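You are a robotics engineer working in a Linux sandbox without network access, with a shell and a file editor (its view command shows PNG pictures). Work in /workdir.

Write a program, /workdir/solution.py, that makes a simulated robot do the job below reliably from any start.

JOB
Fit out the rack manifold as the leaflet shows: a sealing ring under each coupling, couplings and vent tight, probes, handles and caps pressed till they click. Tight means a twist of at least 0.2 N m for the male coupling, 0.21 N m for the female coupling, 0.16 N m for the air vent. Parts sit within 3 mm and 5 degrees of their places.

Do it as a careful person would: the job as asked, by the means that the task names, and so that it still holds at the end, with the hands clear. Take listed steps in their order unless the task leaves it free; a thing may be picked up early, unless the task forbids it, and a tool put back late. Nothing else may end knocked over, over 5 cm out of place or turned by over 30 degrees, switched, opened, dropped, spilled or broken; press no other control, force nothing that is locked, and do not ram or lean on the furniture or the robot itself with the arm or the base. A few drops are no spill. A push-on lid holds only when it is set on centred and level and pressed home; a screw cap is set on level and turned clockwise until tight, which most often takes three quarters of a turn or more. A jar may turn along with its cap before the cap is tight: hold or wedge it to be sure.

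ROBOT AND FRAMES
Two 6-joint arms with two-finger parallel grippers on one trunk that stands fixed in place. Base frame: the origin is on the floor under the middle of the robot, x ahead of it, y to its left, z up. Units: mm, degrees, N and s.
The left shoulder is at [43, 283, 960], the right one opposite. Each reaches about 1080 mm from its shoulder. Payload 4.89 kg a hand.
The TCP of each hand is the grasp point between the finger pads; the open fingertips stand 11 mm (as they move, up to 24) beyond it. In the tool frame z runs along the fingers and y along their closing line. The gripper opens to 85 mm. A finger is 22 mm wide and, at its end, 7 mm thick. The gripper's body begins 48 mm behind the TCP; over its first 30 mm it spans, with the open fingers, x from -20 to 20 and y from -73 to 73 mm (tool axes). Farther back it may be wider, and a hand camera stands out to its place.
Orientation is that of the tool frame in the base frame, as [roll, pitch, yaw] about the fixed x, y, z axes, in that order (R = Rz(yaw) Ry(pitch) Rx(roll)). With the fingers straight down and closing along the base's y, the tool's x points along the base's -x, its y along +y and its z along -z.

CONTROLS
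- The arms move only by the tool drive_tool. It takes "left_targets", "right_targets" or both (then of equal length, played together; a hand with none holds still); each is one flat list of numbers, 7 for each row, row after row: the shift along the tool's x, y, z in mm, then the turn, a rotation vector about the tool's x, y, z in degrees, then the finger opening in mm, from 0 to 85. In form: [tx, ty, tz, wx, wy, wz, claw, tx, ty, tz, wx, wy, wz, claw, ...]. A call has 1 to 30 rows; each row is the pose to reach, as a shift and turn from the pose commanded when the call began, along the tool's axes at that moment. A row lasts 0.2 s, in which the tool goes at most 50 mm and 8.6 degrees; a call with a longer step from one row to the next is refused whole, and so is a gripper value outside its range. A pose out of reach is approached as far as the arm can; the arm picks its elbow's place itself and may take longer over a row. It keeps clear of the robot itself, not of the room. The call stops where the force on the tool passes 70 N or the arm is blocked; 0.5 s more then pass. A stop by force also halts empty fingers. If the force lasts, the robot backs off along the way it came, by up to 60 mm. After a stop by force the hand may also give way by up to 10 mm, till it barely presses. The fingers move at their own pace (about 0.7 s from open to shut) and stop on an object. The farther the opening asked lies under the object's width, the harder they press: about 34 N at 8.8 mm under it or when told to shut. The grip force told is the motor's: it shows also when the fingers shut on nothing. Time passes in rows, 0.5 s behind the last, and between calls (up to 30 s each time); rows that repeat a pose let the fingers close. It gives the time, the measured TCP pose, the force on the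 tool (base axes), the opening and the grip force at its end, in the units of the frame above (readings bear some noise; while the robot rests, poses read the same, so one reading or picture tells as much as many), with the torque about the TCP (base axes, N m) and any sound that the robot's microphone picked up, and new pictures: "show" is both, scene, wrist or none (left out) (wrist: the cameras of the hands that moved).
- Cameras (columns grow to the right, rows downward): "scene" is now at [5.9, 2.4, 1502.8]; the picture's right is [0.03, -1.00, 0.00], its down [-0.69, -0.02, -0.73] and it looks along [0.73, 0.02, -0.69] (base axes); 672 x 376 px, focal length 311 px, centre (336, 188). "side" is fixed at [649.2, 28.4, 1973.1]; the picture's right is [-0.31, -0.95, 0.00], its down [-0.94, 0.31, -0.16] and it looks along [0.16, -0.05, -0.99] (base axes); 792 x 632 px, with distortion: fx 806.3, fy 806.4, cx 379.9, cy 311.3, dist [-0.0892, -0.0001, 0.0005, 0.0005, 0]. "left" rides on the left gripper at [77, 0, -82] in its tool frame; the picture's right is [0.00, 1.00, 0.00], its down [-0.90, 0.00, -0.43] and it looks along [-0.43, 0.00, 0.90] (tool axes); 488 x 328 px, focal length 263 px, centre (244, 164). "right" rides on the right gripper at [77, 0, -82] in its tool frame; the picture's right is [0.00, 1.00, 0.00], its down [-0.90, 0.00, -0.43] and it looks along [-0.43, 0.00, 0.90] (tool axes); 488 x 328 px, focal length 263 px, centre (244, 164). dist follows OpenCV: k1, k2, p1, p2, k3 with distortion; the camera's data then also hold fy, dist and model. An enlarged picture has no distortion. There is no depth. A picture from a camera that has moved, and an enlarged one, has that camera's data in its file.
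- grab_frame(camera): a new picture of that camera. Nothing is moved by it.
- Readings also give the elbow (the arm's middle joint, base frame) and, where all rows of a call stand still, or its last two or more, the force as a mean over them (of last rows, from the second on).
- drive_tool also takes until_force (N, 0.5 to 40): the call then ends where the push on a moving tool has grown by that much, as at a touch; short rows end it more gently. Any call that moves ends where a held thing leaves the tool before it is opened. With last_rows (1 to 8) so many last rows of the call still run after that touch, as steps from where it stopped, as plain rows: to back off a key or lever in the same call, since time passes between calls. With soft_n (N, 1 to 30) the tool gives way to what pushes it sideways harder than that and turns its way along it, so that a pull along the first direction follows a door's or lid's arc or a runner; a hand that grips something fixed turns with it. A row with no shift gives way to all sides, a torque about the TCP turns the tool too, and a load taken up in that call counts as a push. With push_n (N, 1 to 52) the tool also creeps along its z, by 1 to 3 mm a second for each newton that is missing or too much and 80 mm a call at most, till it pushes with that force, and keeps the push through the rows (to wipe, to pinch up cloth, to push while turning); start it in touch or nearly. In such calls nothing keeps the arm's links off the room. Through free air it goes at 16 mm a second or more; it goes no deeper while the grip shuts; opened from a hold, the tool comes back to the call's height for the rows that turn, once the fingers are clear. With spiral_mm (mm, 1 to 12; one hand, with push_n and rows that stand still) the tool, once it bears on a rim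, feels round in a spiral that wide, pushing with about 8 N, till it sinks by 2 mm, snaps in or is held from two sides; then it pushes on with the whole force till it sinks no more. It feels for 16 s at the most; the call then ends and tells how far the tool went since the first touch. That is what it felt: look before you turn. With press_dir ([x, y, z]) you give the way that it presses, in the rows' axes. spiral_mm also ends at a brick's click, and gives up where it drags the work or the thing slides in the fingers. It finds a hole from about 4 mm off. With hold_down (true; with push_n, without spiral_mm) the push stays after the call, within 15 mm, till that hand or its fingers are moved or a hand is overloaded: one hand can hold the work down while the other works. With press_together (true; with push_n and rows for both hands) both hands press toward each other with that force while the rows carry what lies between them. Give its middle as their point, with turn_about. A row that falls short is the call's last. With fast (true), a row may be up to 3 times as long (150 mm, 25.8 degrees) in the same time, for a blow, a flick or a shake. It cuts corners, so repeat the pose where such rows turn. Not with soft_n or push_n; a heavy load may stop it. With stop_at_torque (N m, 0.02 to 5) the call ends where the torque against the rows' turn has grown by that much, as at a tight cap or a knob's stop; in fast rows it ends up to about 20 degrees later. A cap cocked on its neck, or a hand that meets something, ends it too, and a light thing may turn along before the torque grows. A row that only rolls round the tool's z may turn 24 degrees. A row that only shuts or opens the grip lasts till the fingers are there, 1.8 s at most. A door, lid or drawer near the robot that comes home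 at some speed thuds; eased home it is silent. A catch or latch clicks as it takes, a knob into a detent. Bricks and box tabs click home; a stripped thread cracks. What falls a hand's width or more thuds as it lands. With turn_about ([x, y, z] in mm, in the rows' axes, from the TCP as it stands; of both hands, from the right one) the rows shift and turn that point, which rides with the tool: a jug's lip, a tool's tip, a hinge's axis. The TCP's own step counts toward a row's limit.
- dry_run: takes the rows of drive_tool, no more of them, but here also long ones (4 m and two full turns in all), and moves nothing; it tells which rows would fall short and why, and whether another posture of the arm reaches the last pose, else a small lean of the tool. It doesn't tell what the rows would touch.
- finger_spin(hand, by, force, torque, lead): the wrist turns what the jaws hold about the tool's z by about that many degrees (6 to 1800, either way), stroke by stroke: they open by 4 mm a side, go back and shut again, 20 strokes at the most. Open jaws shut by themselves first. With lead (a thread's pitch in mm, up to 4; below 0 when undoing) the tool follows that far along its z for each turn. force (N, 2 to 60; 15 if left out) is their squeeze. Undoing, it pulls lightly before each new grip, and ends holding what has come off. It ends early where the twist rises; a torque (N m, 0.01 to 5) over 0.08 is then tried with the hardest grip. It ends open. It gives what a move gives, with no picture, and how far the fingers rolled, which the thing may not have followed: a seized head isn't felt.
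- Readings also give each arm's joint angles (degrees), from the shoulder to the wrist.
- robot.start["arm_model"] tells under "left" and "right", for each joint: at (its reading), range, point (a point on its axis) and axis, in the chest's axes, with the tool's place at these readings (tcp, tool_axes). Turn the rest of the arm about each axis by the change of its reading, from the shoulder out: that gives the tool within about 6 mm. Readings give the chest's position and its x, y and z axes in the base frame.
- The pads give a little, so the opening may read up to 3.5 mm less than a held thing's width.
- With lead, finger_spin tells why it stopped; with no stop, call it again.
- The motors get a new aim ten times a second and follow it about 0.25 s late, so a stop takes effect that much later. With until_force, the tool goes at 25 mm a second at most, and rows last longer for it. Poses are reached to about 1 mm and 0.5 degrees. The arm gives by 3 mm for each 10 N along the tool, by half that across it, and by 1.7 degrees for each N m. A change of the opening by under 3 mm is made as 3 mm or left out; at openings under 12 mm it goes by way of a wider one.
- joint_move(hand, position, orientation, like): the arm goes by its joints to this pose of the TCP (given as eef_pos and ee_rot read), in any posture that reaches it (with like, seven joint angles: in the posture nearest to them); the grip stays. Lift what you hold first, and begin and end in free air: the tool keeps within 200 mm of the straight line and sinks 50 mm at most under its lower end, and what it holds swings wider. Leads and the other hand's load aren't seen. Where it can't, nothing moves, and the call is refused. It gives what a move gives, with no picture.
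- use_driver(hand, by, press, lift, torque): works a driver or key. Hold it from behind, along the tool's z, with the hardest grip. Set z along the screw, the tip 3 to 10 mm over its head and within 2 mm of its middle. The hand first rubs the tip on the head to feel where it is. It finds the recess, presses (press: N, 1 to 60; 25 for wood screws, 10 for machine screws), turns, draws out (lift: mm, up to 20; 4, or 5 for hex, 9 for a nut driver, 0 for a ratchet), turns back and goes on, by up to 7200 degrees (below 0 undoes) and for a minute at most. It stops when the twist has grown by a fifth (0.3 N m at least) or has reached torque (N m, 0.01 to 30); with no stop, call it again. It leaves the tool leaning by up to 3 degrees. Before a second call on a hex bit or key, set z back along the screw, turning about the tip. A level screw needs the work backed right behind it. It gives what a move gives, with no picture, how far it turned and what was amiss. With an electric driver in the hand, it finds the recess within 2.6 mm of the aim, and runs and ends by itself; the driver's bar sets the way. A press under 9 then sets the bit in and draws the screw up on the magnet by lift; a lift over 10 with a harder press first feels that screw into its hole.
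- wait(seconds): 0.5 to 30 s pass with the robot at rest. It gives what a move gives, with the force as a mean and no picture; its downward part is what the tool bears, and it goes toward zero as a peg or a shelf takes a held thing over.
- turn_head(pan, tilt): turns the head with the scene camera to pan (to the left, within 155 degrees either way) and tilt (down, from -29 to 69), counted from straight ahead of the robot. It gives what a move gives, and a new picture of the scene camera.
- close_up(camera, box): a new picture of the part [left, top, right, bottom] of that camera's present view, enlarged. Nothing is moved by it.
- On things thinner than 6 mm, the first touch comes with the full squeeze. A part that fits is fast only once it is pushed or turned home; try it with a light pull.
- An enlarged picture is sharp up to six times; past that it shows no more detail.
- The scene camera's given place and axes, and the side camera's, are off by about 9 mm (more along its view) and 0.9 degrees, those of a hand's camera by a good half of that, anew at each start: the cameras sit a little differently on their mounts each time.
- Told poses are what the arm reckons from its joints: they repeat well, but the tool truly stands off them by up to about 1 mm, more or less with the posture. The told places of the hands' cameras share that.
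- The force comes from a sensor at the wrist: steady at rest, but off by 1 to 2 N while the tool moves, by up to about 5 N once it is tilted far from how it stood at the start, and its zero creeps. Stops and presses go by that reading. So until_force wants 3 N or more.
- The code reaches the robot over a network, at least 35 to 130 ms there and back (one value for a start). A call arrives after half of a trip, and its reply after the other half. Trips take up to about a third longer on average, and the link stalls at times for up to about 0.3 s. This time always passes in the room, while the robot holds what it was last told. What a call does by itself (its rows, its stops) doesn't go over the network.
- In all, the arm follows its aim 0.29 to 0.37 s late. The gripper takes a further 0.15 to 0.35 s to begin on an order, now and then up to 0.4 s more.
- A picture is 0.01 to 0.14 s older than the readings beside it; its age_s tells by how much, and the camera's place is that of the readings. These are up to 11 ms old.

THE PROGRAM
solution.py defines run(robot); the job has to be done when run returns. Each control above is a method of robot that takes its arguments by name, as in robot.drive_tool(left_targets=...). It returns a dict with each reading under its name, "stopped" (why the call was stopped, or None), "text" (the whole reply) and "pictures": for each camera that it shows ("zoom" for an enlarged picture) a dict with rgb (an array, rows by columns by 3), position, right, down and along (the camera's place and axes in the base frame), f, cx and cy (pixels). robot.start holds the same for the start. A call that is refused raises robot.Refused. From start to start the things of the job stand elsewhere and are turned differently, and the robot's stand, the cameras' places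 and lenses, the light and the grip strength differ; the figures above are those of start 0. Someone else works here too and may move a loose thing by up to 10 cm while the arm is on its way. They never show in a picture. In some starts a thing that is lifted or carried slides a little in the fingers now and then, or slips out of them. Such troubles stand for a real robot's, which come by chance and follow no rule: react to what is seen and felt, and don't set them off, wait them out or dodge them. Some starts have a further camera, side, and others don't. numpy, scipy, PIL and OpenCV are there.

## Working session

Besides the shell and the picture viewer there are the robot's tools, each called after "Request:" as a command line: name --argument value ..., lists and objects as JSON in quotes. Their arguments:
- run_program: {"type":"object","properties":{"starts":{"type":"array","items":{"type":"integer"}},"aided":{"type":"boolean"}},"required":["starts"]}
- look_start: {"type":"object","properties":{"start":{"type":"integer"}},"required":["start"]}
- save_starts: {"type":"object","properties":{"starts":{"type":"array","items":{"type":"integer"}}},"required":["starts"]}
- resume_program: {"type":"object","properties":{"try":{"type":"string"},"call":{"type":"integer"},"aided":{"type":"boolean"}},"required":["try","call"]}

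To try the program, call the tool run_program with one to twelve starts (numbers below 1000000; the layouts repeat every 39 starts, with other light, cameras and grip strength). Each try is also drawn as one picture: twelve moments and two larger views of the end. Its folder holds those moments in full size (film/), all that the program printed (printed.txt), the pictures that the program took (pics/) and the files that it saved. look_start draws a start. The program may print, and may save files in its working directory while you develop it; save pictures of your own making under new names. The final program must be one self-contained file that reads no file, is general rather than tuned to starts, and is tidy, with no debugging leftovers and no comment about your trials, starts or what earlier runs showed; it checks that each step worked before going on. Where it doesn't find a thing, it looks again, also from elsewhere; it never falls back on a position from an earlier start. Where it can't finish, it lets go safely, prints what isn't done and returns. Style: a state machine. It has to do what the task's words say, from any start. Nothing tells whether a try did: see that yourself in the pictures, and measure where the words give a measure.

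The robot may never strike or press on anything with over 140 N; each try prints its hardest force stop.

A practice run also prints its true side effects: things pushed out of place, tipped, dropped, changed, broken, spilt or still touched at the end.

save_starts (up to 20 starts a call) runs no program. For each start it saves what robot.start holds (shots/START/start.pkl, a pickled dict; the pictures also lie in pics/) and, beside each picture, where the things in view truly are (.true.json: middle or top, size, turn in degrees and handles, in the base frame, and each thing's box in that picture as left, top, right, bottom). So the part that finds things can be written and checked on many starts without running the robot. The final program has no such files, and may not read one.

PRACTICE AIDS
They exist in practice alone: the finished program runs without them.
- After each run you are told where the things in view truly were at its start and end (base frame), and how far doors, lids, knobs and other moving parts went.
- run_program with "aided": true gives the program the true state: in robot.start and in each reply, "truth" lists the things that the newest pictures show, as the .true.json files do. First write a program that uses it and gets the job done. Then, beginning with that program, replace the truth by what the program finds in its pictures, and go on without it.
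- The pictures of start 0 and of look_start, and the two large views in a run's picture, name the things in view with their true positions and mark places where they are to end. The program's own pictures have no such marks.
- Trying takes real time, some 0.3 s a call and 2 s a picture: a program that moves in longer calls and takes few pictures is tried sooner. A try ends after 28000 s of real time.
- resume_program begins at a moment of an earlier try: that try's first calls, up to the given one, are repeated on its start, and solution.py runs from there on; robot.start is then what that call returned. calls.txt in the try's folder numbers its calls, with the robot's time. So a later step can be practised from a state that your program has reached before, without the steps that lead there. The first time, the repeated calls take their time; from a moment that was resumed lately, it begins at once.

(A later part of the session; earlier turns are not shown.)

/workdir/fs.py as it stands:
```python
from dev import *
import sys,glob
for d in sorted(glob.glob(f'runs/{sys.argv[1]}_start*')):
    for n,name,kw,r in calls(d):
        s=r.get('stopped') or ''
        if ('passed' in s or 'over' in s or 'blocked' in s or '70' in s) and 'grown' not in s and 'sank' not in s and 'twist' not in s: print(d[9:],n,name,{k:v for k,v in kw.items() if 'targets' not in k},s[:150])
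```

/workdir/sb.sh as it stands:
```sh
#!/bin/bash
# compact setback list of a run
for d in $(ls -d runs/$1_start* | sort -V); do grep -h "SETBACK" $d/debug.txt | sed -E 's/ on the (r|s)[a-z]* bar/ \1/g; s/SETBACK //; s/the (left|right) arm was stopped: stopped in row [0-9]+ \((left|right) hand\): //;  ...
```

Request:
run_program --starts '[22,24,26,27,28,29,31,32,33,34,36,38]'

```text
start 22: the program ran to its end; ended at 2186 s after 1153 calls; force stops 0; side effects: none; picture: runs/024_start22/film.png
truly, at the start (base frame, mm): rack manifold middle [792.0, 69.0, 777.0], turned -90.0 degrees; small sealing ring middle [767.0, 297.0, 761.0], turned -82.0 degrees; large sealing ring middle [760.0, 352.0, 761.0], turned -82.0 degrees; small sealing ring middle [829.0, 305.0, 761.0], turned -82.0 degrees; large sealing ring middle [822.0, 360.0, 761.0], turned -82.0 degrees; male coupling middle [962.0, 4.0, 752.0], turned -151.0 degrees; small dust cap middle [924.0, 87.0, 750.0], turned -133.0 degrees; female coupling middle [759.0, -122.0, 758.0], turned 64.0 degrees; large dust cap middle [941.0, -207.0, 747.0], turned -57.0 degrees; temperature probe middle [652.0, 319.0, 749.0], turned -112.0 degrees; valve handle middle [655.0, 419.0, 747.0], turned 57.0 degrees; male coupling middle [880.0, -342.0, 752.0], turned 157.0 degrees; small dust cap middle [658.0, -153.0, 750.0], turned 175.0 degrees; female coupling middle [675.0, -57.0, 754.0], turned -45.0 degrees; large dust cap middle [745.0, -286.0, 757.0], turned 26.0 degrees; temperature probe middle [792.0, 411.0, 759.0], turned 179.0 degrees
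truly, at the end (base frame, mm): rack manifold middle [792.0, 70.0, 777.0], turned -89.0 degrees; small sealing ring middle [750.0, 98.0, 806.0], turned -129.0 degrees; large sealing ring middle [750.0, 32.0, 806.0], turned -155.0 degrees; small sealing ring middle [834.0, 98.0, 806.0], turned -71.0 degrees; large sealing ring middle [834.0, 33.0, 806.0], turned -155.0 degrees; male coupling middle [750.0, 97.0, 825.0], turned -46.0 degrees; small dust cap middle [750.0, 97.0, 848.0], turned 139.0 degrees; female coupling middle [751.0, 32.0, 827.0], turned -44.0 degrees; large dust cap middle [751.0, 32.0, 855.0], turned 11.0 degrees; temperature probe middle [835.0, -17.0, 821.0], turned 174.0 degrees; valve handle middle [749.0, 174.0, 812.0], turned -90.0 degrees; male coupling middle [834.0, 98.0, 825.0], turned 1.0 degrees; small dust cap middle [834.0, 98.0, 848.0], turned -118.0 degrees; female coupling middle [834.0, 33.0, 827.0], turned 36.0 degrees; large dust cap middle [834.0, 33.0, 855.0], turned -8.0 degrees; temperature probe middle [751.0, -18.0, 822.0], turned -168.0 degrees
left: [] setbacks 1

start 24: the program ran to its end; ended at 2551 s after 1552 calls; force stops 0; side effects: none; picture: runs/024_start24/film.png
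truly, at the start (base frame, mm): rack manifold middle [768.0, -32.0, 777.0], turned 179.0 degrees; small sealing ring middle [738.0, 145.0, 761.0], turned -90.0 degrees; large sealing ring middle [738.0, 200.0, 761.0], turned -90.0 degrees; small sealing ring middle [800.0, 145.0, 761.0], turned -90.0 degrees; large sealing ring middle [800.0, 200.0, 761.0], turned -90.0 degrees; male coupling middle [706.0, -414.0, 752.0], turned 98.0 degrees; small dust cap middle [623.0, -433.0, 750.0], turned 75.0 degrees; female coupling middle [600.0, -264.0, 764.0], turned 18.0 degrees; large dust cap middle [648.0, -204.0, 757.0], turned -112.0 degrees; temperature probe middle [679.0, 196.0, 749.0], turned -162.0 degrees; valve handle middle [664.0, 138.0, 747.0], turned 15.0 degrees; male coupling middle [879.0, -263.0, 752.0], turned -12.0 degrees; small dust cap middle [745.0, -236.0, 760.0], turned -118.0 degrees; female coupling middle [802.0, -360.0, 756.0], turned 18.0 degrees; large dust cap middle [619.0, -364.0, 757.0], turned -99.0 degrees; temperature probe middle [701.0, 341.0, 749.0], turned -91.0 degrees
truly, at the end (base frame, mm): rack manifold middle [743.0, -14.0, 777.0], turned 179.0 degrees; small sealing ring middle [772.0, 28.0, 806.0], turned -82.0 degrees; large sealing ring middle [705.0, -55.0, 806.0], turned -148.0 degrees; small sealing ring middle [770.0, -57.0, 806.0], turned -136.0 degrees; large sealing ring middle [707.0, 29.0, 806.0], turned -80.0 degrees; male coupling middle [772.0, 27.0, 825.0], turned -90.0 degrees; small dust cap middle [772.0, 27.0, 848.0], turned 99.0 degrees; female coupling middle [707.0, 29.0, 827.0], turned -175.0 degrees; large dust cap middle [707.0, 29.0, 855.0], turned -74.0 degrees; temperature probe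 middle [655.0, -54.0, 822.0], turned -57.0 degrees; valve handle middle [849.0, 26.0, 812.0], turned 0.0 degrees; male coupling middle [770.0, -57.0, 825.0], turned 60.0 degrees; small dust cap middle [770.0, -57.0, 848.0], turned 116.0 degrees; female coupling middle [705.0, -55.0, 827.0], turned 16.0 degrees; large dust cap middle [705.0, -55.0, 855.0], turned -127.0 degrees; temperature probe middle [657.0, 30.0, 821.0], turned -166.0 degrees
left: [] setbacks 6

start 26: the program ran to its end; ended at 3424 s after 2161 calls; force stops 1, the hardest at 70 N; side effects: none; picture: runs/024_start26/film.png
truly, at the start (base frame, mm): rack manifold middle [678.0, 74.0, 777.0], turned -35.0 degrees; small sealing ring middle [698.0, 324.0, 761.0], turned -100.0 degrees; large sealing ring middle [708.0, 378.0, 761.0], turned -100.0 degrees; small sealing ring middle [759.0, 313.0, 761.0], turned -100.0 degrees; large sealing ring middle [769.0, 367.0, 761.0], turned -100.0 degrees; male coupling middle [814.0, -322.0, 752.0], turned 92.0 degrees; small dust cap middle [935.0, 35.0, 750.0], turned -54.0 degrees; female coupling middle [695.0, -312.0, 754.0], turned 45.0 degrees; large dust cap middle [906.0, -37.0, 747.0], turned -55.0 degrees; temperature probe middle [914.0, 152.0, 749.0], turned 104.0 degrees; valve handle middle [937.0, 265.0, 747.0], turned 5.0 degrees; male coupling middle [762.0, -124.0, 758.0], turned 94.0 degrees; small dust cap middle [620.0, -123.0, 750.0], turned 130.0 degrees; female coupling middle [851.0, -217.0, 764.0], turned 59.0 degrees; large dust cap middle [972.0, -186.0, 747.0], turned 34.0 degrees; temperature probe middle [823.0, 448.0, 759.0], turned 91.0 degrees
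truly, at the end (base frame, mm): rack manifold middle [789.0, 157.0, 777.0], turned -40.0 degrees; small sealing ring middle [794.0, 207.0, 806.0], turned -91.0 degrees; large sealing ring middle [790.0, 101.0, 806.0], turned -82.0 degrees; small sealing ring middle [740.0, 143.0, 806.0], turned -83.0 degrees; large sealing ring middle [844.0, 165.0, 806.0], turned -149.0 degrees; male coupling middle [740.0, 143.0, 825.0], turned 72.0 degrees; small dust cap middle [740.0, 143.0, 848.0], turned 16.0 degrees; female coupling middle [790.0, 101.0, 827.0], turned -63.0 degrees; large dust cap middle [790.0, 101.0, 855.0], turned -23.0 degrees; temperature probe middle [882.0, 133.0, 823.0], turned 52.0 degrees; valve handle middle [681.0, 193.0, 812.0], turned 140.0 degrees; male coupling middle [794.0, 207.0, 825.0], turned -147.0 degrees; small dust cap middle [794.0, 207.0, 848.0], turned 97.0 degrees; female coupling middle [844.0, 165.0, 827.0], turned 18.0 degrees; large dust cap middle [844.0, 165.0, 855.0], turned -22.0 degrees; temperature probe middle [828.0, 69.0, 822.0], turned -1.0 degrees
left: ['white probe on the return bar'] setbacks 12

start 27: the program ran to its end; ended at 3060 s after 1896 calls; force stops 0; side effects: none; picture: runs/024_start27/film.png
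truly, at the start (base frame, mm): rack manifold middle [716.0, 15.0, 777.0], turned 146.0 degrees; small sealing ring middle [739.0, 244.0, 761.0], turned -91.0 degrees; large sealing ring middle [740.0, 299.0, 761.0], turned -91.0 degrees; small sealing ring middle [801.0, 243.0, 761.0], turned -91.0 degrees; large sealing ring middle [802.0, 298.0, 761.0], turned -91.0 degrees; male coupling middle [937.0, -319.0, 752.0], turned 119.0 degrees; small dust cap middle [596.0, -215.0, 750.0], turned -81.0 degrees; female coupling middle [925.0, -241.0, 754.0], turned 77.0 degrees; large dust cap middle [602.0, -408.0, 747.0], turned 141.0 degrees; temperature probe middle [866.0, 379.0, 759.0], turned 116.0 degrees; valve handle middle [947.0, 313.0, 747.0], turned 23.0 degrees; male coupling middle [652.0, -198.0, 752.0], turned -121.0 degrees; small dust cap middle [974.0, 68.0, 750.0], turned -48.0 degrees; female coupling middle [721.0, -225.0, 764.0], turned -96.0 degrees; large dust cap middle [843.0, -204.0, 757.0], turned -46.0 degrees; temperature probe middle [675.0, 299.0, 749.0], turned -81.0 degrees
truly, at the end (base frame, mm): rack manifold middle [716.0, 15.0, 777.0], turned 147.0 degrees; small sealing ring middle [717.0, -36.0, 806.0], turned -153.0 degrees; large sealing ring middle [662.0, 0.0, 806.0], turned -63.0 degrees; small sealing ring middle [763.0, 34.0, 806.0], turned -79.0 degrees; large sealing ring middle [709.0, 70.0, 806.0], turned -113.0 degrees; male coupling middle [763.0, 34.0, 825.0], turned -122.0 degrees; small dust cap middle [763.0, 34.0, 848.0], turned -8.0 degrees; female coupling middle [709.0, 70.0, 827.0], turned 77.0 degrees; large dust cap middle [709.0, 70.0, 855.0], turned -147.0 degrees; temperature probe middle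 [632.0, 112.0, 801.0], turned 134.0 degrees; valve handle middle [827.0, -8.0, 812.0], turned -33.0 degrees; male coupling middle [717.0, -36.0, 825.0], turned -115.0 degrees; small dust cap middle [717.0, -36.0, 848.0], turned -38.0 degrees; female coupling middle [662.0, 0.0, 827.0], turned 122.0 degrees; large dust cap middle [662.0, 0.0, 855.0], turned -70.0 degrees; temperature probe middle [621.0, 27.0, 822.0], turned 50.0 degrees
left: ['white probe on the supply bar'] setbacks 9

start 28: the program ran to its end; ended at 2218 s after 1185 calls; force stops 1, the hardest at 70 N; side effects: none; picture: runs/024_start28/film.png
truly, at the start (base frame, mm): rack manifold middle [797.0, 110.0, 777.0], turned -89.0 degrees; small sealing ring middle [686.0, 367.0, 761.0], turned -101.0 degrees; large sealing ring middle [697.0, 421.0, 761.0], turned -101.0 degrees; small sealing ring middle [747.0, 355.0, 761.0], turned -101.0 degrees; large sealing ring middle [757.0, 409.0, 761.0], turned -101.0 degrees; male coupling middle [647.0, -86.0, 752.0], turned 100.0 degrees; small dust cap middle [887.0, -253.0, 760.0], turned -1.0 degrees; female coupling middle [756.0, -302.0, 754.0], turned 117.0 degrees; large dust cap middle [853.0, -154.0, 757.0], turned -28.0 degrees; temperature probe middle [800.0, 471.0, 759.0], turned -92.0 degrees; valve handle middle [918.0, 198.0, 747.0], turned -86.0 degrees; male coupling middle [641.0, -239.0, 752.0], turned -86.0 degrees; small dust cap middle [926.0, -255.0, 750.0], turned -77.0 degrees; female coupling middle [925.0, 66.0, 754.0], turned -110.0 degrees; large dust cap middle [934.0, -41.0, 747.0], turned -94.0 degrees; temperature probe middle [617.0, 416.0, 749.0], turned -50.0 degrees
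truly, at the end (base frame, mm): rack manifold middle [796.0, 110.0, 777.0], turned -89.0 degrees; small sealing ring middle [753.0, 137.0, 806.0], turned -141.0 degrees; large sealing ring middle [755.0, 72.0, 806.0], turned -141.0 degrees; small sealing ring middle [837.0, 139.0, 806.0], turned -86.0 degrees; large sealing ring middle [838.0, 74.0, 806.0], turned -171.0 degrees; male coupling middle [753.0, 137.0, 825.0], turned -91.0 degrees; small dust cap middle [753.0, 137.0, 848.0], turned 38.0 degrees; female coupling middle [755.0, 72.0, 828.0], turned 85.0 degrees; large dust cap middle [755.0, 72.0, 855.0], turned -53.0 degrees; temperature probe middle [840.0, 24.0, 822.0], turned 179.0 degrees; valve handle middle [751.0, 214.0, 812.0], turned -89.0 degrees; male coupling middle [837.0, 139.0, 825.0], turned 40.0 degrees; small dust cap middle [837.0, 139.0, 848.0], turned -22.0 degrees; female coupling middle [839.0, 74.0, 827.0], turned -98.0 degrees; large dust cap middle [839.0, 74.0, 855.0], turned 66.0 degrees; temperature probe middle [756.0, 22.0, 822.0], turned -77.0 degrees
left: [] setbacks 0

start 29: the program ran to its end; ended at 2213 s after 1260 calls; force stops 0; side effects: none; picture: runs/024_start29/film.png
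truly, at the start (base frame, mm): rack manifold middle [649.0, 5.0, 777.0], turned 23.0 degrees; small sealing ring middle [722.0, 224.0, 761.0], turned -88.0 degrees; large sealing ring middle [720.0, 279.0, 761.0], turned -88.0 degrees; small sealing ring middle [784.0, 226.0, 761.0], turned -88.0 degrees; large sealing ring middle [782.0, 281.0, 761.0], turned -88.0 degrees; male coupling middle [928.0, -218.0, 752.0], turned 27.0 degrees; small dust cap middle [865.0, 25.0, 750.0], turned 85.0 degrees; female coupling middle [648.0, -347.0, 754.0], turned -36.0 degrees; large dust cap middle [713.0, -372.0, 754.0], turned -165.0 degrees; temperature probe middle [943.0, 253.0, 749.0], turned -135.0 degrees; valve handle middle [700.0, 423.0, 747.0], turned 0.0 degrees; male coupling middle [868.0, -206.0, 762.0], turned 5.0 degrees; small dust cap middle [978.0, -185.0, 750.0], turned -13.0 degrees; female coupling middle [657.0, -229.0, 754.0], turned 146.0 degrees; large dust cap middle [767.0, -361.0, 757.0], turned -169.0 degrees; temperature probe middle [823.0, 350.0, 759.0], turned -114.0 degrees
truly, at the end (base frame, mm): rack manifold middle [649.0, 5.0, 777.0], turned 23.0 degrees; small sealing ring middle [607.0, 33.0, 806.0], turned -104.0 degrees; large sealing ring middle [667.0, 58.0, 806.0], turned -75.0 degrees; small sealing ring middle [639.0, -45.0, 806.0], turned -72.0 degrees; large sealing ring middle [700.0, -19.0, 806.0], turned -59.0 degrees; male coupling middle [639.0, -45.0, 825.0], turned 141.0 degrees; small dust cap middle [639.0, -45.0, 848.0], turned 36.0 degrees; female coupling middle [699.0, -20.0, 827.0], turned -11.0 degrees; large dust cap middle [699.0, -20.0, 855.0], turned 179.0 degrees; temperature probe middle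 [713.0, 77.0, 822.0], turned 97.0 degrees; valve handle middle [568.0, -74.0, 812.0], turned 23.0 degrees; male coupling middle [607.0, 33.0, 825.0], turned -10.0 degrees; small dust cap middle [607.0, 33.0, 848.0], turned 121.0 degrees; female coupling middle [667.0, 58.0, 827.0], turned -44.0 degrees; large dust cap middle [667.0, 58.0, 855.0], turned -143.0 degrees; temperature probe middle [745.0, 0.0, 822.0], turned 42.0 degrees
left: [] setbacks 3

start 31: the program ran to its end; ended at 2470 s after 1375 calls; force stops 0; side effects: none; picture: runs/024_start31/film.png
truly, at the start (base frame, mm): rack manifold middle [790.0, 17.0, 777.0], turned -90.0 degrees; small sealing ring middle [779.0, 234.0, 761.0], turned -82.0 degrees; large sealing ring middle [771.0, 289.0, 761.0], turned -82.0 degrees; small sealing ring middle [840.0, 242.0, 761.0], turned -82.0 degrees; large sealing ring middle [833.0, 297.0, 761.0], turned -82.0 degrees; male coupling middle [683.0, -300.0, 753.0], turned 157.0 degrees; small dust cap middle [873.0, -304.0, 760.0], turned -134.0 degrees; female coupling middle [725.0, -248.0, 764.0], turned -88.0 degrees; large dust cap middle [978.0, -294.0, 747.0], turned -52.0 degrees; temperature probe middle [904.0, -19.0, 749.0], turned -144.0 degrees; valve handle middle [735.0, 357.0, 757.0], turned 111.0 degrees; male coupling middle [661.0, -370.0, 752.0], turned -64.0 degrees; small dust cap middle [594.0, -29.0, 750.0], turned 17.0 degrees; female coupling middle [913.0, -133.0, 754.0], turned -6.0 degrees; large dust cap middle [726.0, -360.0, 757.0], turned -122.0 degrees; temperature probe middle [822.0, 353.0, 759.0], turned -57.0 degrees
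truly, at the end (base frame, mm): rack manifold middle [789.0, 16.0, 777.0], turned -90.0 degrees; small sealing ring middle [831.0, 44.0, 806.0], turned -83.0 degrees; large sealing ring middle [831.0, -21.0, 806.0], turned -50.0 degrees; small sealing ring middle [748.0, 45.0, 806.0], turned -98.0 degrees; large sealing ring middle [747.0, -21.0, 806.0], turned -125.0 degrees; male coupling middle [747.0, 44.0, 825.0], turned -68.0 degrees; small dust cap middle [747.0, 44.0, 848.0], turned -159.0 degrees; female coupling middle [747.0, -21.0, 827.0], turned -155.0 degrees; large dust cap middle [747.0, -21.0, 855.0], turned -110.0 degrees; temperature probe middle [831.0, -71.0, 821.0], turned -174.0 degrees; valve handle middle [747.0, 121.0, 812.0], turned -90.0 degrees; male coupling middle [831.0, 44.0, 825.0], turned 169.0 degrees; small dust cap middle [831.0, 44.0, 848.0], turned -6.0 degrees; female coupling middle [831.0, -21.0, 827.0], turned -128.0 degrees; large dust cap middle [831.0, -21.0, 855.0], turned -140.0 degrees; temperature probe middle [747.0, -71.0, 822.0], turned -168.0 degrees
left: [] setbacks 3

start 32: the program ran to its end; ended at 2479 s after 1453 calls; force stops 0; side effects: none; picture: runs/024_start32/film.png
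truly, at the start (base frame, mm): rack manifold middle [712.0, -102.0, 777.0], turned 176.0 degrees; small sealing ring middle [740.0, 140.0, 761.0], turned -91.0 degrees; large sealing ring middle [741.0, 195.0, 761.0], turned -91.0 degrees; small sealing ring middle [802.0, 139.0, 761.0], turned -91.0 degrees; large sealing ring middle [803.0, 194.0, 761.0], turned -91.0 degrees; male coupling middle [668.0, -508.0, 752.0], turned -138.0 degrees; small dust cap middle [943.0, -295.0, 750.0], turned -177.0 degrees; female coupling middle [869.0, -243.0, 754.0], turned 14.0 degrees; large dust cap middle [1016.0, -362.0, 747.0], turned -90.0 degrees; temperature probe middle [742.0, 75.0, 749.0], turned 3.0 degrees; valve handle middle [874.0, 178.0, 757.0], turned -175.0 degrees; male coupling middle [788.0, -488.0, 756.0], turned -90.0 degrees; small dust cap middle [863.0, -324.0, 760.0], turned 151.0 degrees; female coupling middle [773.0, -403.0, 764.0], turned -88.0 degrees; large dust cap middle [1007.0, -484.0, 747.0], turned 48.0 degrees; temperature probe middle [660.0, 136.0, 749.0], turned -33.0 degrees
truly, at the end (base frame, mm): rack manifold middle [712.0, -102.0, 777.0], turned 176.0 degrees; small sealing ring middle [737.0, -146.0, 806.0], turned -154.0 degrees; large sealing ring middle [672.0, -141.0, 806.0], turned -111.0 degrees; small sealing ring middle [743.0, -62.0, 806.0], turned -136.0 degrees; large sealing ring middle [677.0, -57.0, 806.0], turned -69.0 degrees; male coupling middle [743.0, -62.0, 825.0], turned 90.0 degrees; small dust cap middle [743.0, -62.0, 848.0], turned -104.0 degrees; female coupling middle [678.0, -57.0, 827.0], turned -10.0 degrees; large dust cap middle [678.0, -57.0, 855.0], turned -86.0 degrees; temperature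 probe middle [622.0, -138.0, 822.0], turned -103.0 degrees; valve handle middle [820.0, -67.0, 812.0], turned 176.0 degrees; male coupling middle [737.0, -145.0, 825.0], turned -29.0 degrees; small dust cap middle [737.0, -145.0, 848.0], turned 133.0 degrees; female coupling middle [672.0, -141.0, 827.0], turned 14.0 degrees; large dust cap middle [672.0, -141.0, 855.0], turned -167.0 degrees; temperature probe middle [628.0, -54.0, 823.0], turned 122.0 degrees
left: [] setbacks 5

start 33: the program ran to its end; ended at 2059 s after 1204 calls; force stops 0; side effects: none; picture: runs/024_start33/film.png
truly, at the start (base frame, mm): rack manifold middle [783.0, 13.0, 777.0], turned -92.0 degrees; small sealing ring middle [747.0, 247.0, 761.0], turned -91.0 degrees; large sealing ring middle [748.0, 302.0, 761.0], turned -91.0 degrees; small sealing ring middle [809.0, 246.0, 761.0], turned -91.0 degrees; large sealing ring middle [810.0, 301.0, 761.0], turned -91.0 degrees; male coupling middle [928.0, -230.0, 752.0], turned -6.0 degrees; small dust cap middle [624.0, -103.0, 750.0], turned 20.0 degrees; female coupling middle [639.0, -239.0, 754.0], turned 121.0 degrees; large dust cap middle [642.0, -322.0, 747.0], turned -55.0 degrees; temperature probe middle [790.0, 367.0, 759.0], turned -30.0 degrees; valve handle middle [869.0, 316.0, 757.0], turned -14.0 degrees; male coupling middle [914.0, 45.0, 752.0], turned 21.0 degrees; small dust cap middle [957.0, -294.0, 750.0], turned 180.0 degrees; female coupling middle [735.0, -408.0, 754.0], turned -159.0 degrees; large dust cap middle [859.0, -295.0, 757.0], turned -50.0 degrees; temperature probe middle [660.0, 180.0, 749.0], turned 69.0 degrees
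truly, at the end (base frame, mm): rack manifold middle [783.0, 13.0, 777.0], turned -92.0 degrees; small sealing ring middle [742.0, 43.0, 806.0], turned -137.0 degrees; large sealing ring middle [739.0, -22.0, 806.0], turned -63.0 degrees; small sealing ring middle [826.0, 39.0, 806.0], turned -111.0 degrees; large sealing ring middle [823.0, -26.0, 806.0], turned -63.0 degrees; male coupling middle [742.0, 43.0, 825.0], turned 152.0 degrees; small dust cap middle [742.0, 43.0, 848.0], turned 1.0 degrees; female coupling middle [739.0, -22.0, 827.0], turned 106.0 degrees; large dust cap middle [739.0, -22.0, 855.0], turned -84.0 degrees; temperature probe middle [737.0, -72.0, 821.0], turned -176.0 degrees; valve handle middle [745.0, 120.0, 812.0], turned -92.0 degrees; male coupling middle [826.0, 39.0, 825.0], turned -113.0 degrees; small dust cap middle [826.0, 39.0, 848.0], turned 143.0 degrees; female coupling middle [823.0, -26.0, 827.0], turned -56.0 degrees; large dust cap middle [823.0, -26.0, 855.0], turned -75.0 degrees; temperature probe middle [821.0, -76.0, 822.0], turned -179.0 degrees
left: [] setbacks 0

start 34: the program ran to its end; ended at 2418 s after 1419 calls; force stops 0; side effects: none; picture: runs/024_start34/film.png
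truly, at the start (base frame, mm): rack manifold middle [790.0, 17.0, 777.0], turned -90.0 degrees; small sealing ring middle [738.0, 245.0, 761.0], turned -90.0 degrees; large sealing ring middle [738.0, 300.0, 761.0], turned -90.0 degrees; small sealing ring middle [800.0, 245.0, 761.0], turned -90.0 degrees; large sealing ring middle [800.0, 300.0, 761.0], turned -90.0 degrees; male coupling middle [735.0, -431.0, 752.0], turned -30.0 degrees; small dust cap middle [592.0, -322.0, 750.0], turned 135.0 degrees; female coupling middle [671.0, -374.0, 754.0], turned -89.0 degrees; large dust cap middle [583.0, -124.0, 747.0], turned 56.0 degrees; temperature probe middle [928.0, 234.0, 749.0], turned 42.0 degrees; valve handle middle [937.0, 172.0, 747.0], turned 65.0 degrees; male coupling middle [906.0, -377.0, 752.0], turned -169.0 degrees; small dust cap middle [905.0, -300.0, 750.0], turned 86.0 degrees; female coupling middle [659.0, -66.0, 754.0], turned -82.0 degrees; large dust cap middle [939.0, -219.0, 747.0], turned -16.0 degrees; temperature probe middle [936.0, 321.0, 749.0], turned -50.0 degrees
truly, at the end (base frame, mm): rack manifold middle [790.0, 17.0, 777.0], turned -90.0 degrees; small sealing ring middle [748.0, 45.0, 806.0], turned -135.0 degrees; large sealing ring middle [748.0, -21.0, 806.0], turned -64.0 degrees; small sealing ring middle [832.0, 45.0, 806.0], turned -132.0 degrees; large sealing ring middle [832.0, -20.0, 806.0], turned -58.0 degrees; male coupling middle [748.0, 45.0, 825.0], turned -106.0 degrees; small dust cap middle [748.0, 45.0, 848.0], turned 96.0 degrees; female coupling middle [748.0, -20.0, 827.0], turned 109.0 degrees; large dust cap middle [748.0, -20.0, 855.0], turned 32.0 degrees; temperature probe middle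 [832.0, -70.0, 821.0], turned -174.0 degrees; valve handle middle [748.0, 122.0, 812.0], turned 89.0 degrees; male coupling middle [832.0, 45.0, 825.0], turned 50.0 degrees; small dust cap middle [832.0, 45.0, 848.0], turned 27.0 degrees; female coupling middle [832.0, -20.0, 827.0], turned 126.0 degrees; large dust cap middle [832.0, -20.0, 855.0], turned 30.0 degrees; temperature probe middle [748.0, -70.0, 822.0], turned -175.0 degrees
left: [] setbacks 2

start 36: the program ran to its end; ended at 2284 s after 1305 calls; force stops 0; side effects: none; picture: runs/024_start36/film.png
truly, at the start (base frame, mm): rack manifold middle [726.0, -38.0, 777.0], turned 105.0 degrees; small sealing ring middle [755.0, 212.0, 761.0], turned -93.0 degrees; large sealing ring middle [758.0, 267.0, 761.0], turned -93.0 degrees; small sealing ring middle [817.0, 209.0, 761.0], turned -93.0 degrees; large sealing ring middle [819.0, 264.0, 761.0], turned -93.0 degrees; male coupling middle [890.0, -178.0, 752.0], turned -107.0 degrees; small dust cap middle [885.0, 58.0, 750.0], turned -89.0 degrees; female coupling middle [856.0, -439.0, 754.0], turned -7.0 degrees; large dust cap middle [636.0, -365.0, 747.0], turned -27.0 degrees; temperature probe middle [928.0, -1.0, 749.0], turned 35.0 degrees; valve handle middle [670.0, 205.0, 747.0], turned 166.0 degrees; male coupling middle [917.0, -345.0, 753.0], turned 10.0 degrees; small dust cap middle [682.0, -396.0, 750.0], turned -96.0 degrees; female coupling middle [920.0, -397.0, 754.0], turned 117.0 degrees; large dust cap middle [827.0, -255.0, 757.0], turned 9.0 degrees; temperature probe middle [926.0, 177.0, 749.0], turned 99.0 degrees
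truly, at the end (base frame, mm): rack manifold middle [726.0, -39.0, 777.0], turned 105.0 degrees; small sealing ring middle [693.0, -77.0, 806.0], turned -118.0 degrees; large sealing ring middle [676.0, -14.0, 806.0], turned -123.0 degrees; small sealing ring middle [774.0, -54.0, 806.0], turned -116.0 degrees; large sealing ring middle [757.0, 8.0, 806.0], turned -132.0 degrees; male coupling middle [774.0, -54.0, 825.0], turned 120.0 degrees; small dust cap middle [774.0, -54.0, 848.0], turned -102.0 degrees; female coupling middle [757.0, 8.0, 827.0], turned 166.0 degrees; large dust cap middle [757.0, 8.0, 855.0], turned -3.0 degrees; temperature probe middle [663.0, 34.0, 822.0], turned 178.0 degrees; valve handle middle [795.0, -129.0, 812.0], turned 105.0 degrees; male coupling middle [693.0, -77.0, 825.0], turned 83.0 degrees; small dust cap middle [693.0, -77.0, 848.0], turned -172.0 degrees; female coupling middle [676.0, -14.0, 827.0], turned 59.0 degrees; large dust cap middle [676.0, -14.0, 855.0], turned 79.0 degrees; temperature probe middle [744.0, 56.0, 822.0], turned -28.0 degrees
left: [] setbacks 0

start 38: the program ran to its end; ended at 2274 s after 1259 calls; force stops 0; side effects: none; picture: runs/024_start38/film.png
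truly, at the start (base frame, mm): rack manifold middle [687.0, 9.0, 777.0], turned -126.0 degrees; small sealing ring middle [743.0, 258.0, 761.0], turned -90.0 degrees; large sealing ring middle [743.0, 313.0, 761.0], turned -90.0 degrees; small sealing ring middle [805.0, 257.0, 761.0], turned -90.0 degrees; large sealing ring middle [805.0, 312.0, 761.0], turned -90.0 degrees; male coupling middle [904.0, -117.0, 752.0], turned -23.0 degrees; small dust cap middle [925.0, -250.0, 760.0], turned 149.0 degrees; female coupling middle [884.0, -348.0, 764.0], turned 43.0 degrees; large dust cap middle [606.0, -329.0, 747.0], turned -7.0 degrees; temperature probe middle [793.0, 386.0, 759.0], turned -177.0 degrees; valve handle middle [946.0, 255.0, 747.0], turned 146.0 degrees; male coupling middle [893.0, 86.0, 752.0], turned -141.0 degrees; small dust cap middle [855.0, -245.0, 760.0], turned 94.0 degrees; female coupling middle [676.0, -398.0, 754.0], turned -87.0 degrees; large dust cap middle [932.0, -30.0, 747.0], turned 78.0 degrees; temperature probe middle [673.0, 383.0, 749.0], turned -57.0 degrees
truly, at the end (base frame, mm): rack manifold middle [687.0, 9.0, 777.0], turned -126.0 degrees; small sealing ring middle [738.0, 7.0, 806.0], turned -144.0 degrees; large sealing ring middle [699.0, -45.0, 806.0], turned -157.0 degrees; small sealing ring middle [669.0, 57.0, 806.0], turned -148.0 degrees; large sealing ring middle [632.0, 4.0, 806.0], turned -102.0 degrees; male coupling middle [670.0, 57.0, 825.0], turned -73.0 degrees; small dust cap middle [670.0, 57.0, 848.0], turned -135.0 degrees; female coupling middle [631.0, 4.0, 827.0], turned 68.0 degrees; large dust cap middle [631.0, 4.0, 855.0], turned 78.0 degrees; temperature probe middle [602.0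, -36.0, 822.0], turned -177.0 degrees; valve handle middle [715.0, 119.0, 812.0], turned -127.0 degrees; male coupling middle [738.0, 7.0, 825.0], turned 76.0 degrees; small dust cap middle [738.0, 7.0, 848.0], turned 72.0 degrees; female coupling middle [699.0, -45.0, 827.0], turned 127.0 degrees; large dust cap middle [699.0, -45.0, 855.0], turned 167.0 degrees; temperature probe middle [670.0, -86.0, 822.0], turned 147.0 degrees
left: [] setbacks 1
```

```bash
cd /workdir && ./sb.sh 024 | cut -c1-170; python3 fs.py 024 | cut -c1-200
```

```text
22: 367 MOVE_PART red male coupling r | the fingers did not close on the red male coupling
24: 386 MOVE_PART red male coupling r | the fingers met something on their way to the red male coupling
24: 527 MOVE_PART blue male coupling s | the right arm was stopped: it fell short of its goal
24: 756 FIT brass air vent r | the held thing left the tool
24: 854 MOVE_PART brass air vent r | the held thing left the tool
24: 1234 FIT red small cap r | the held thing left the tool
24: 1338 FIT blue small cap s | the held thing left the tool
26: 768,790,812 PRESS white probe r | the white probe r has not clicked
26: 863 FEEL_SEAT white probe r | the white probe r does not sit in its place
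26: 929,1014,1214,1310,1397,1484,1571 FIT white probe r | the place for the white probe r is not where it was
26: 1122 FIT white probe r | the held thing left the tool
27: 526 MOVE_PART red female coupling r | the fingers met something on their way to the red female coupling
27: 782,801,820 PRESS white probe r | the white probe r has not clicked
27: 872 FEEL_SEAT white probe r | the white probe r does not sit in its place
27: 910,1002 FIT white probe r | the place for the white probe r is not where it was
27: 1477 SEARCH white probe s | the white probe is nowhere to be seen
27: 1609 MOVE_PART blue handle s | the fingers did not close on the blue handle
29: 292 FIT green small ring s | the held thing left the tool
29: 581 MOVE_PART red female coupling r | the fingers did not close on the red female coupling
29: 715 MOVE_PART brass air vent r | the held thing left the tool
31: 624 SCREW blue female coupling s | the blue female coupling s does not get tight
31: 630 FEEL_SEAT blue female coupling s | the blue female coupling s does not sit in its place
31: 677 MOVE_PART blue female coupling s | the left arm was stopped: it fell short of its goal
32: 85,124 CALIBRATE None | the right camera sees too few ports
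32: 581 FIT blue male coupling s | the held thing left the tool
32: 786 FIT blue female coupling s | the held thing left the tool
32: 1220 FIT red small cap r | the fingers did not close on the red small cap
34: 486 MOVE_PART blue male coupling s | the held thing left the tool
34: 1212 FIT red small cap r | the fingers did not close on the red small cap
38: 592 MOVE_PART blue female coupling s | the fingers did not close on the blue female coupling
start26 781 drive_tool {} stopped in row 1 (left hand): the force on the tool passed its limit at 70 N (the readings are from after the stop); the commanded pose is now the mea
start28 697 drive_tool {'push_n': 35, 'press_dir': [-0.0, -0.0, 1.0]} stopped in row 5 (left hand): the force on the tool passed its limit at 70 N (the readings are from after the stop); the commanded
```

```bash
cd /workdir && cat src/m_mounting.py
```

```text
# ---------------------------------------------------------------------------
# Working on the manifold
# ---------------------------------------------------------------------------

def spare_reach(arm, points):
    """How many mm farther the arm could reach with its fingers down at working height over these points."""
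    tools = shifted(fingers_down((0, 0, arm.world.level + 165)), np.asarray(points) * (1, 1, 0))
    return arm.model.solve(tools)[1]


@dataclass
class Drag:
    """The hand takes a bar at the grip, tips the manifold by the tilt, a motion in the base frame, and shifts it."""
    arm: Arm
    grip: np.ndarray
    tilt: np.ndarray
    shift: np.ndarray
    in_the_way: list


def bar_grips(arms):
    """The arms and poses in which one of the bars can be taken."""
    world = arms[0].world
    M = world.manifold.pose
    poses = [fingers_down(apply(M, (x, y, 24 + finger_tip(36))), side * M[:3, 1])
             for x in (-148, -66, 6, 63, 113) for y in BAR_Y.values() for side in (1, -1)]
    ways = [(arm, shifted(T, np.outer((0, 60), EZ))) for arm in arms for T in poses]
    return [(arm, way[0]) for arm, way in ways
            if arm.model.reaches(way, 10).all() and arm.room(way, 54, world.known(), spacing=6.0).min() > 3]


def tilts(manifold, grips):
    """The ways to tip the manifold over an edge of its footprint, as (rise of the other edge, motion, grips that bear it)."""
    corners, middle = apply(manifold.pose, FOOTPRINT), manifold.pose[:3, 3]
    for first, second, third, _ in (np.roll(corners, k, 0) for k in range(4)):
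        edge, inward = second - first, third - second
        bearing_grips = []
        for arm, T in grips:
            lever, weight_lever = (T[:3, 3] - first) @ unit(inward), (middle - first) @ unit(inward)
            if lever > weight_lever + 30:
                foot = middle + (middle - T[:3, 3]) * weight_lever / (lever - weight_lever)
                bearing_grips += [(arm, T)] * bool(-0.15 < (foot - first) @ edge / (edge @ edge) < 1.15)
        for rise in (30, 55, 75) if bearing_grips else ():
            R = turn(edge, math.degrees(math.asin(rise / norm(inward))))
            tilt = pose(first - R @ first, R)
            if apply(tilt @ manifold.pose, manifold.shape.corners)[:, 2].min() > first[2] - 0.5:
                yield rise, tilt, bearing_grips


def stages(T, tilt, shift):
    """The poses that this one passes while the manifold is tipped, shifted and let down."""
    tipping = np.array([blend(T, tilt @ T, share) for share in (0, 0.3, 0.6)])
    return np.concatenate([tipping, shifted(tilt @ T, np.outer(np.linspace(0, 1, 12), shift)), shifted(tipping, shift)])


def drag_grip(grips, tilt, shift):
    """The grip out of these that turns the manifold least in this motion, as (lever, arm, pose), or None."""
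    def lever(arm, T):
        return abs(np.cross(T[:3, 3] - arm.world.manifold.pose[:3, 3], unit(shift))[2])

    for arm, T in sorted(grips, key=lambda grip: lever(*grip) + 3 * grip[0].effort(grip[1])):
        way = np.concatenate([stages(T, tilt, shift)[[3, 9, 14, 15]], [shifted(T, shift + 60 * EZ)]])
        if arm.model.reaches(way, 10).all() and arm.room(way, 54, arm.world.fixtures).min() > 3:
            return lever(arm, T), arm, T
    return None


def plan_drag(arms, ports, trapped=None):
    """The easiest drag that leaves these ports within reach and a part that is trapped by the manifold in the open."""
    world = arms[0].world
    manifold, shifts, grips = world.manifold, level_shifts(180, 10.0), bar_grips(arms)
    places = np.array([world.place(port) for port in ports]) + shifts[:, None]
    spare = np.max([spare_reach(arm, places) for arm in arms], 0).min(1)
    costs = norm(shifts) + 8 * np.clip(28 - spare, 0, 40)
    skins = {thing: apply(thing.pose, thing.shape.skin(6.0 if isinstance(thing, Part) else 15.0))
             for thing in world.fixtures + world.loose() if thing.pose is not None}
    ways = [(0, np.eye(4), grips)]
    if trapped:
        room = world.gaps(skins[trapped] - shifts[:, None], [manifold], 60.0).min(1)
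        costs += np.where(room > 30, 3 * (60 - room), np.inf)
        ways += tilts(manifold, grips)
    else:
        costs[spare < 12] = np.inf
    tolls = {thing: 300 if thing is trapped else 60 if isinstance(thing, Part) else 1000 for thing in skins}
    needed = {thing: min(world.gaps(skin, [manifold]).min() - 0.5, 4.0) for thing, skin in skins.items()}
    options = [(costs[k] + 1.5 * rise, shifts[k], *way) for k in np.argsort(costs)[:250] for rise, *way in ways]
    best, bound = None, math.inf
    for cost, shift, tilt, usable in sorted(options, key=lambda option: option[0]):
        if cost >= bound:
            break
        relative, met = manifold.pose @ np.linalg.inv(stages(manifold.pose, tilt, shift)), []
        for thing in sorted(skins, key=tolls.get, reverse=True):
            if cost < bound and world.gaps(carried(relative, skins[thing]), [manifold], 5.0).min() < needed[thing]:
                cost, met = cost + tolls[thing], met + [thing]
        grip = drag_grip(usable, tilt, shift) if cost < bound else None
        if grip and cost + grip[0] / 2 < bound:
            in_the_way = [part for part in met if part in world.parts and part is not trapped]
            best, bound = Drag(*grip[1:], tilt, shift, in_the_way), cost + grip[0] / 2
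    if best is None:
        raise Setback("there is no way to shift the manifold")
    return best


def drag_manifold(drag):
    arm, T, is_tipped = drag.arm, drag.grip, not np.allclose(drag.tilt, np.eye(4))
    arm.travel(shifted(T, 60 * EZ), 54)
    if arm.feel(T, 7, 5.0):
        raise Upset("the fingers met something on their way to the bar")
    arm.set_claw(26)
    if is_tipped:
        arm.feel(shifted(drag.tilt @ T, 4 * EZ), 35, 4.0)
    start = arm.pose[:3, 3]
    arm.feel(shifted(arm.aim, drag.shift), 35, 4.0)
    moved = (arm.pose[:3, 3] - start) * (1, 1, 0)
    if is_tipped:
        arm.feel(shifted(T, moved), 35, 3.0)
    arm.world.move_manifold(shifted(arm.world.manifold.pose, moved))
    arm.set_claw(54)
    arm.rise(65)


def sight_place(arm, job, eyes):
    """Looks at the job's place; returns the view and how far off the place lies, or None if it doesn't show."""
    world, port = arm.world, job.port
    centre = world.place(port)
    if job.kind in CAPS or job.kind is HANDLE:
        carrier = job.needs.part if job.kind in CAPS else Thing("valve", VALVE, world.manifold.pose @ pose((port.x, port.y, 0)))
        view = arm.look(carrier.middle, 200, 70, eyes, [carrier])
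        sights = [(view, hidden_from(view, carrier.middle, world.known(carrier, world.manifold)))]
        T, quality = find_upright(carrier.shape, carrier.pose, sights, 8, (0, 20, 40) if job.kind in CAPS else (0,))
        at = centre + T[:3, 3] - carrier.pose[:3, 3]
    else:
        view = arm.look(centre, 190, 2 * port.rims[1][0] + 24, eyes, [job.part])
        others = world.known(world.manifold, job.part, job.needs and job.needs.part)
        at, quality = find_rims(view, centre, port.rims, 7, hidden_from(view, centre, others))
    if DEBUG: log('  place', job, at - centre, 'q %.2f' % quality)
    return view, (at - centre) * (1, 1, 0) if quality > 0.3 else None


def locate_place(arm, job):
    """Corrects the manifold's position by a look at the job's place; a large correction needs a second look."""
    world, eyes, offsets = arm.world, [], [np.zeros(3)]
    for _ in range(3):
        view, offset = sight_place(arm, job, eyes)
        eyes.append(view.eye)
        if offset is not None:
            if norm(offset) < 2.5 or any(norm(offset - other) < 1.5 for other in offsets):
                world.move_manifold(shifted(world.manifold.pose, offset))
                return view
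            offsets.append(offset)
    raise Upset(f"the place for the {job} is not where it was")


def find_ring(world, job, view):
    """The pose of a ring that lies in or on this job's port, and how far off its middle; None and infinity without one."""
    seat, rings = world.manifold.pose @ job.seat, [part for part in world.parts if part.kind is job.kind]
    sights = [(view, hidden_from(view, seat[:3, 3], world.known(world.manifold, *rings)))]
    T, quality = find_upright(rings[0].shape, seat, sights, 14)
    offset = norm((T - seat)[:2, 3])
    if DEBUG: log('  ring', (T - seat)[:3, 3], 'q %.2f' % quality)
    return (T, offset) if quality > (0.15 if offset < RING_PLAY else 0.3) else (None, math.inf)


def insert(arm, job, part):
    """Lowers the held part into its place, feeling for the opening if it meets the rim."""
    world, hold = arm.world, part.kind.holds[0]
    for _ in range(3):
        grip = inverse(arm.load.pose)
        fit = best_fit(arm, part, hold, grip, seats_of(world, job, hold, grip), arm.aim)
        if fit is None:
            raise Setback(f"there is no room to fit the {job}")
        T = fit[0]
        arm.travel(shifted(T, (job.depth + 16) * EZ))
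        if not measure_load(arm, part):
            break
    else:
        raise Setback(f"the {part.name} keeps sliding in the fingers")
    if job.kind in RINGS:
        arm.settle(shifted(T, 3 * EZ))
        arm.feel(shifted(arm.aim, -5 * EZ), 3, 1.0)
        if DEBUG: log('  lowered', job, (arm.pose - T)[:3, 3])
        return
    arm.settle(shifted(T, (job.depth + 6) * EZ))
    arm.feel(shifted(arm.aim, -(job.depth + 8) * EZ), 4, 1.0)
    stop = None
    for spiral in ({}, {"spiral_mm": 4}, {"spiral_mm": 6}, None):
        left = arm.pose[2, 3] - T[2, 3]
        if DEBUG: log('  lowered', job, 'left %.1f of %.1f' % (left, job.depth), (arm.pose - T)[:2, 3], 'F', arm.force, (stop or '')[30:60])
        if left < (2.5 if job.kind is PROBE and "snap" not in arm.link.sounds else -4.0):
            break
        if left < (job.depth - 1.2 if stop else 0.68 * job.depth):
            dragged = (arm.pose - T)[:3, 3] * (1, 1, 0)
            world.move_manifold(shifted(world.manifold.pose, dragged * (norm(dragged) > 3 and not stop)))
            return
        if spiral is not None:
            stop = arm.push(10, 2 if spiral else 5, **spiral)
    arm.rise(job.depth + 15)
    raise Setback(f"the {job} does not go in")


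def grip_in_place(arm, job, proud):
    """Sets the open fingers round a part that stands in its port."""
    world, part, hold = arm.world, job.part, job.kind.holds[0]
    seats = shifted(world.manifold.pose @ job.seat, proud * EZ) @ spins(10)
    fit = best_fit(arm, part, hold, top_grips(part, job.kind.tips)[0], seats, arm.aim)
    if fit is None:
        raise Setback(f"there is no room to take hold of the {job}")
    arm.travel(shifted(fit[0], 45 * EZ), hold.width + 12)
    if arm.feel(fit[0], 7, 5.0):
        raise Setback(f"the fingers met something on their way to the {job}")


def screw_home(arm, job):
    """Turns the part between the fingers until the twist says that it is tight; a second try first undoes it a little."""
    if job.tries > 1:
        arm.act("finger_spin", by=-540, force=25, lead=-job.pitch)
    for _ in range(3):
        stop = arm.act("finger_spin", by=1800, force=25, torque=job.torque, lead=job.pitch)["stopped"]
        if DEBUG: log('  spin', stop, arm.link.readings.get('fingers rolled'), arm.link.readings.get('strokes'), 'z %.1f' % arm.pose[2, 3], 'open', arm.opening)
        if stop:
            break
    arm.set_claw(job.kind.holds[0].width + 14)
    arm.rise(40)
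    if "torque" not in (stop or ""):
        raise Setback(f"the {job} does not get tight")


def fingertips_at_home(arm, job):
    """The pose in which the closed fingertips rest on the job's part once it is home."""
    height = 20.0 if job.kind is HANDLE else job.part.shape.high[2]
    T = fingertips_on(arm, apply(arm.world.manifold.pose @ job.seat, height * EZ))
    if T is None:
        raise Setback(f"the fingertips do not reach the {job}")
    return T


def touch_top(arm, job):
    """Sets the closed fingertips on the part; returns how far it stands proud."""
    T = fingertips_at_home(arm, job)
    arm.travel(shifted(T, (job.depth + 12) * EZ), 0)
    proud = touch_down(arm, T, job.depth + 4)
    if DEBUG: log('  top', job, 'proud %.1f' % proud)
    return proud


def press_home(arm, job):
    """Presses on with the fingertips, harder and harder, until the part clicks."""
    for force in (15, 25, 35, 45, 52):
        if job.clicked:
            return
        arm.link.sounds.clear()
        arm.push(force, 6)
        job.clicked = "snap" in arm.link.sounds
        if DEBUG: log('  press', force, 'z %.1f' % arm.pose[2, 3], arm.force)
```

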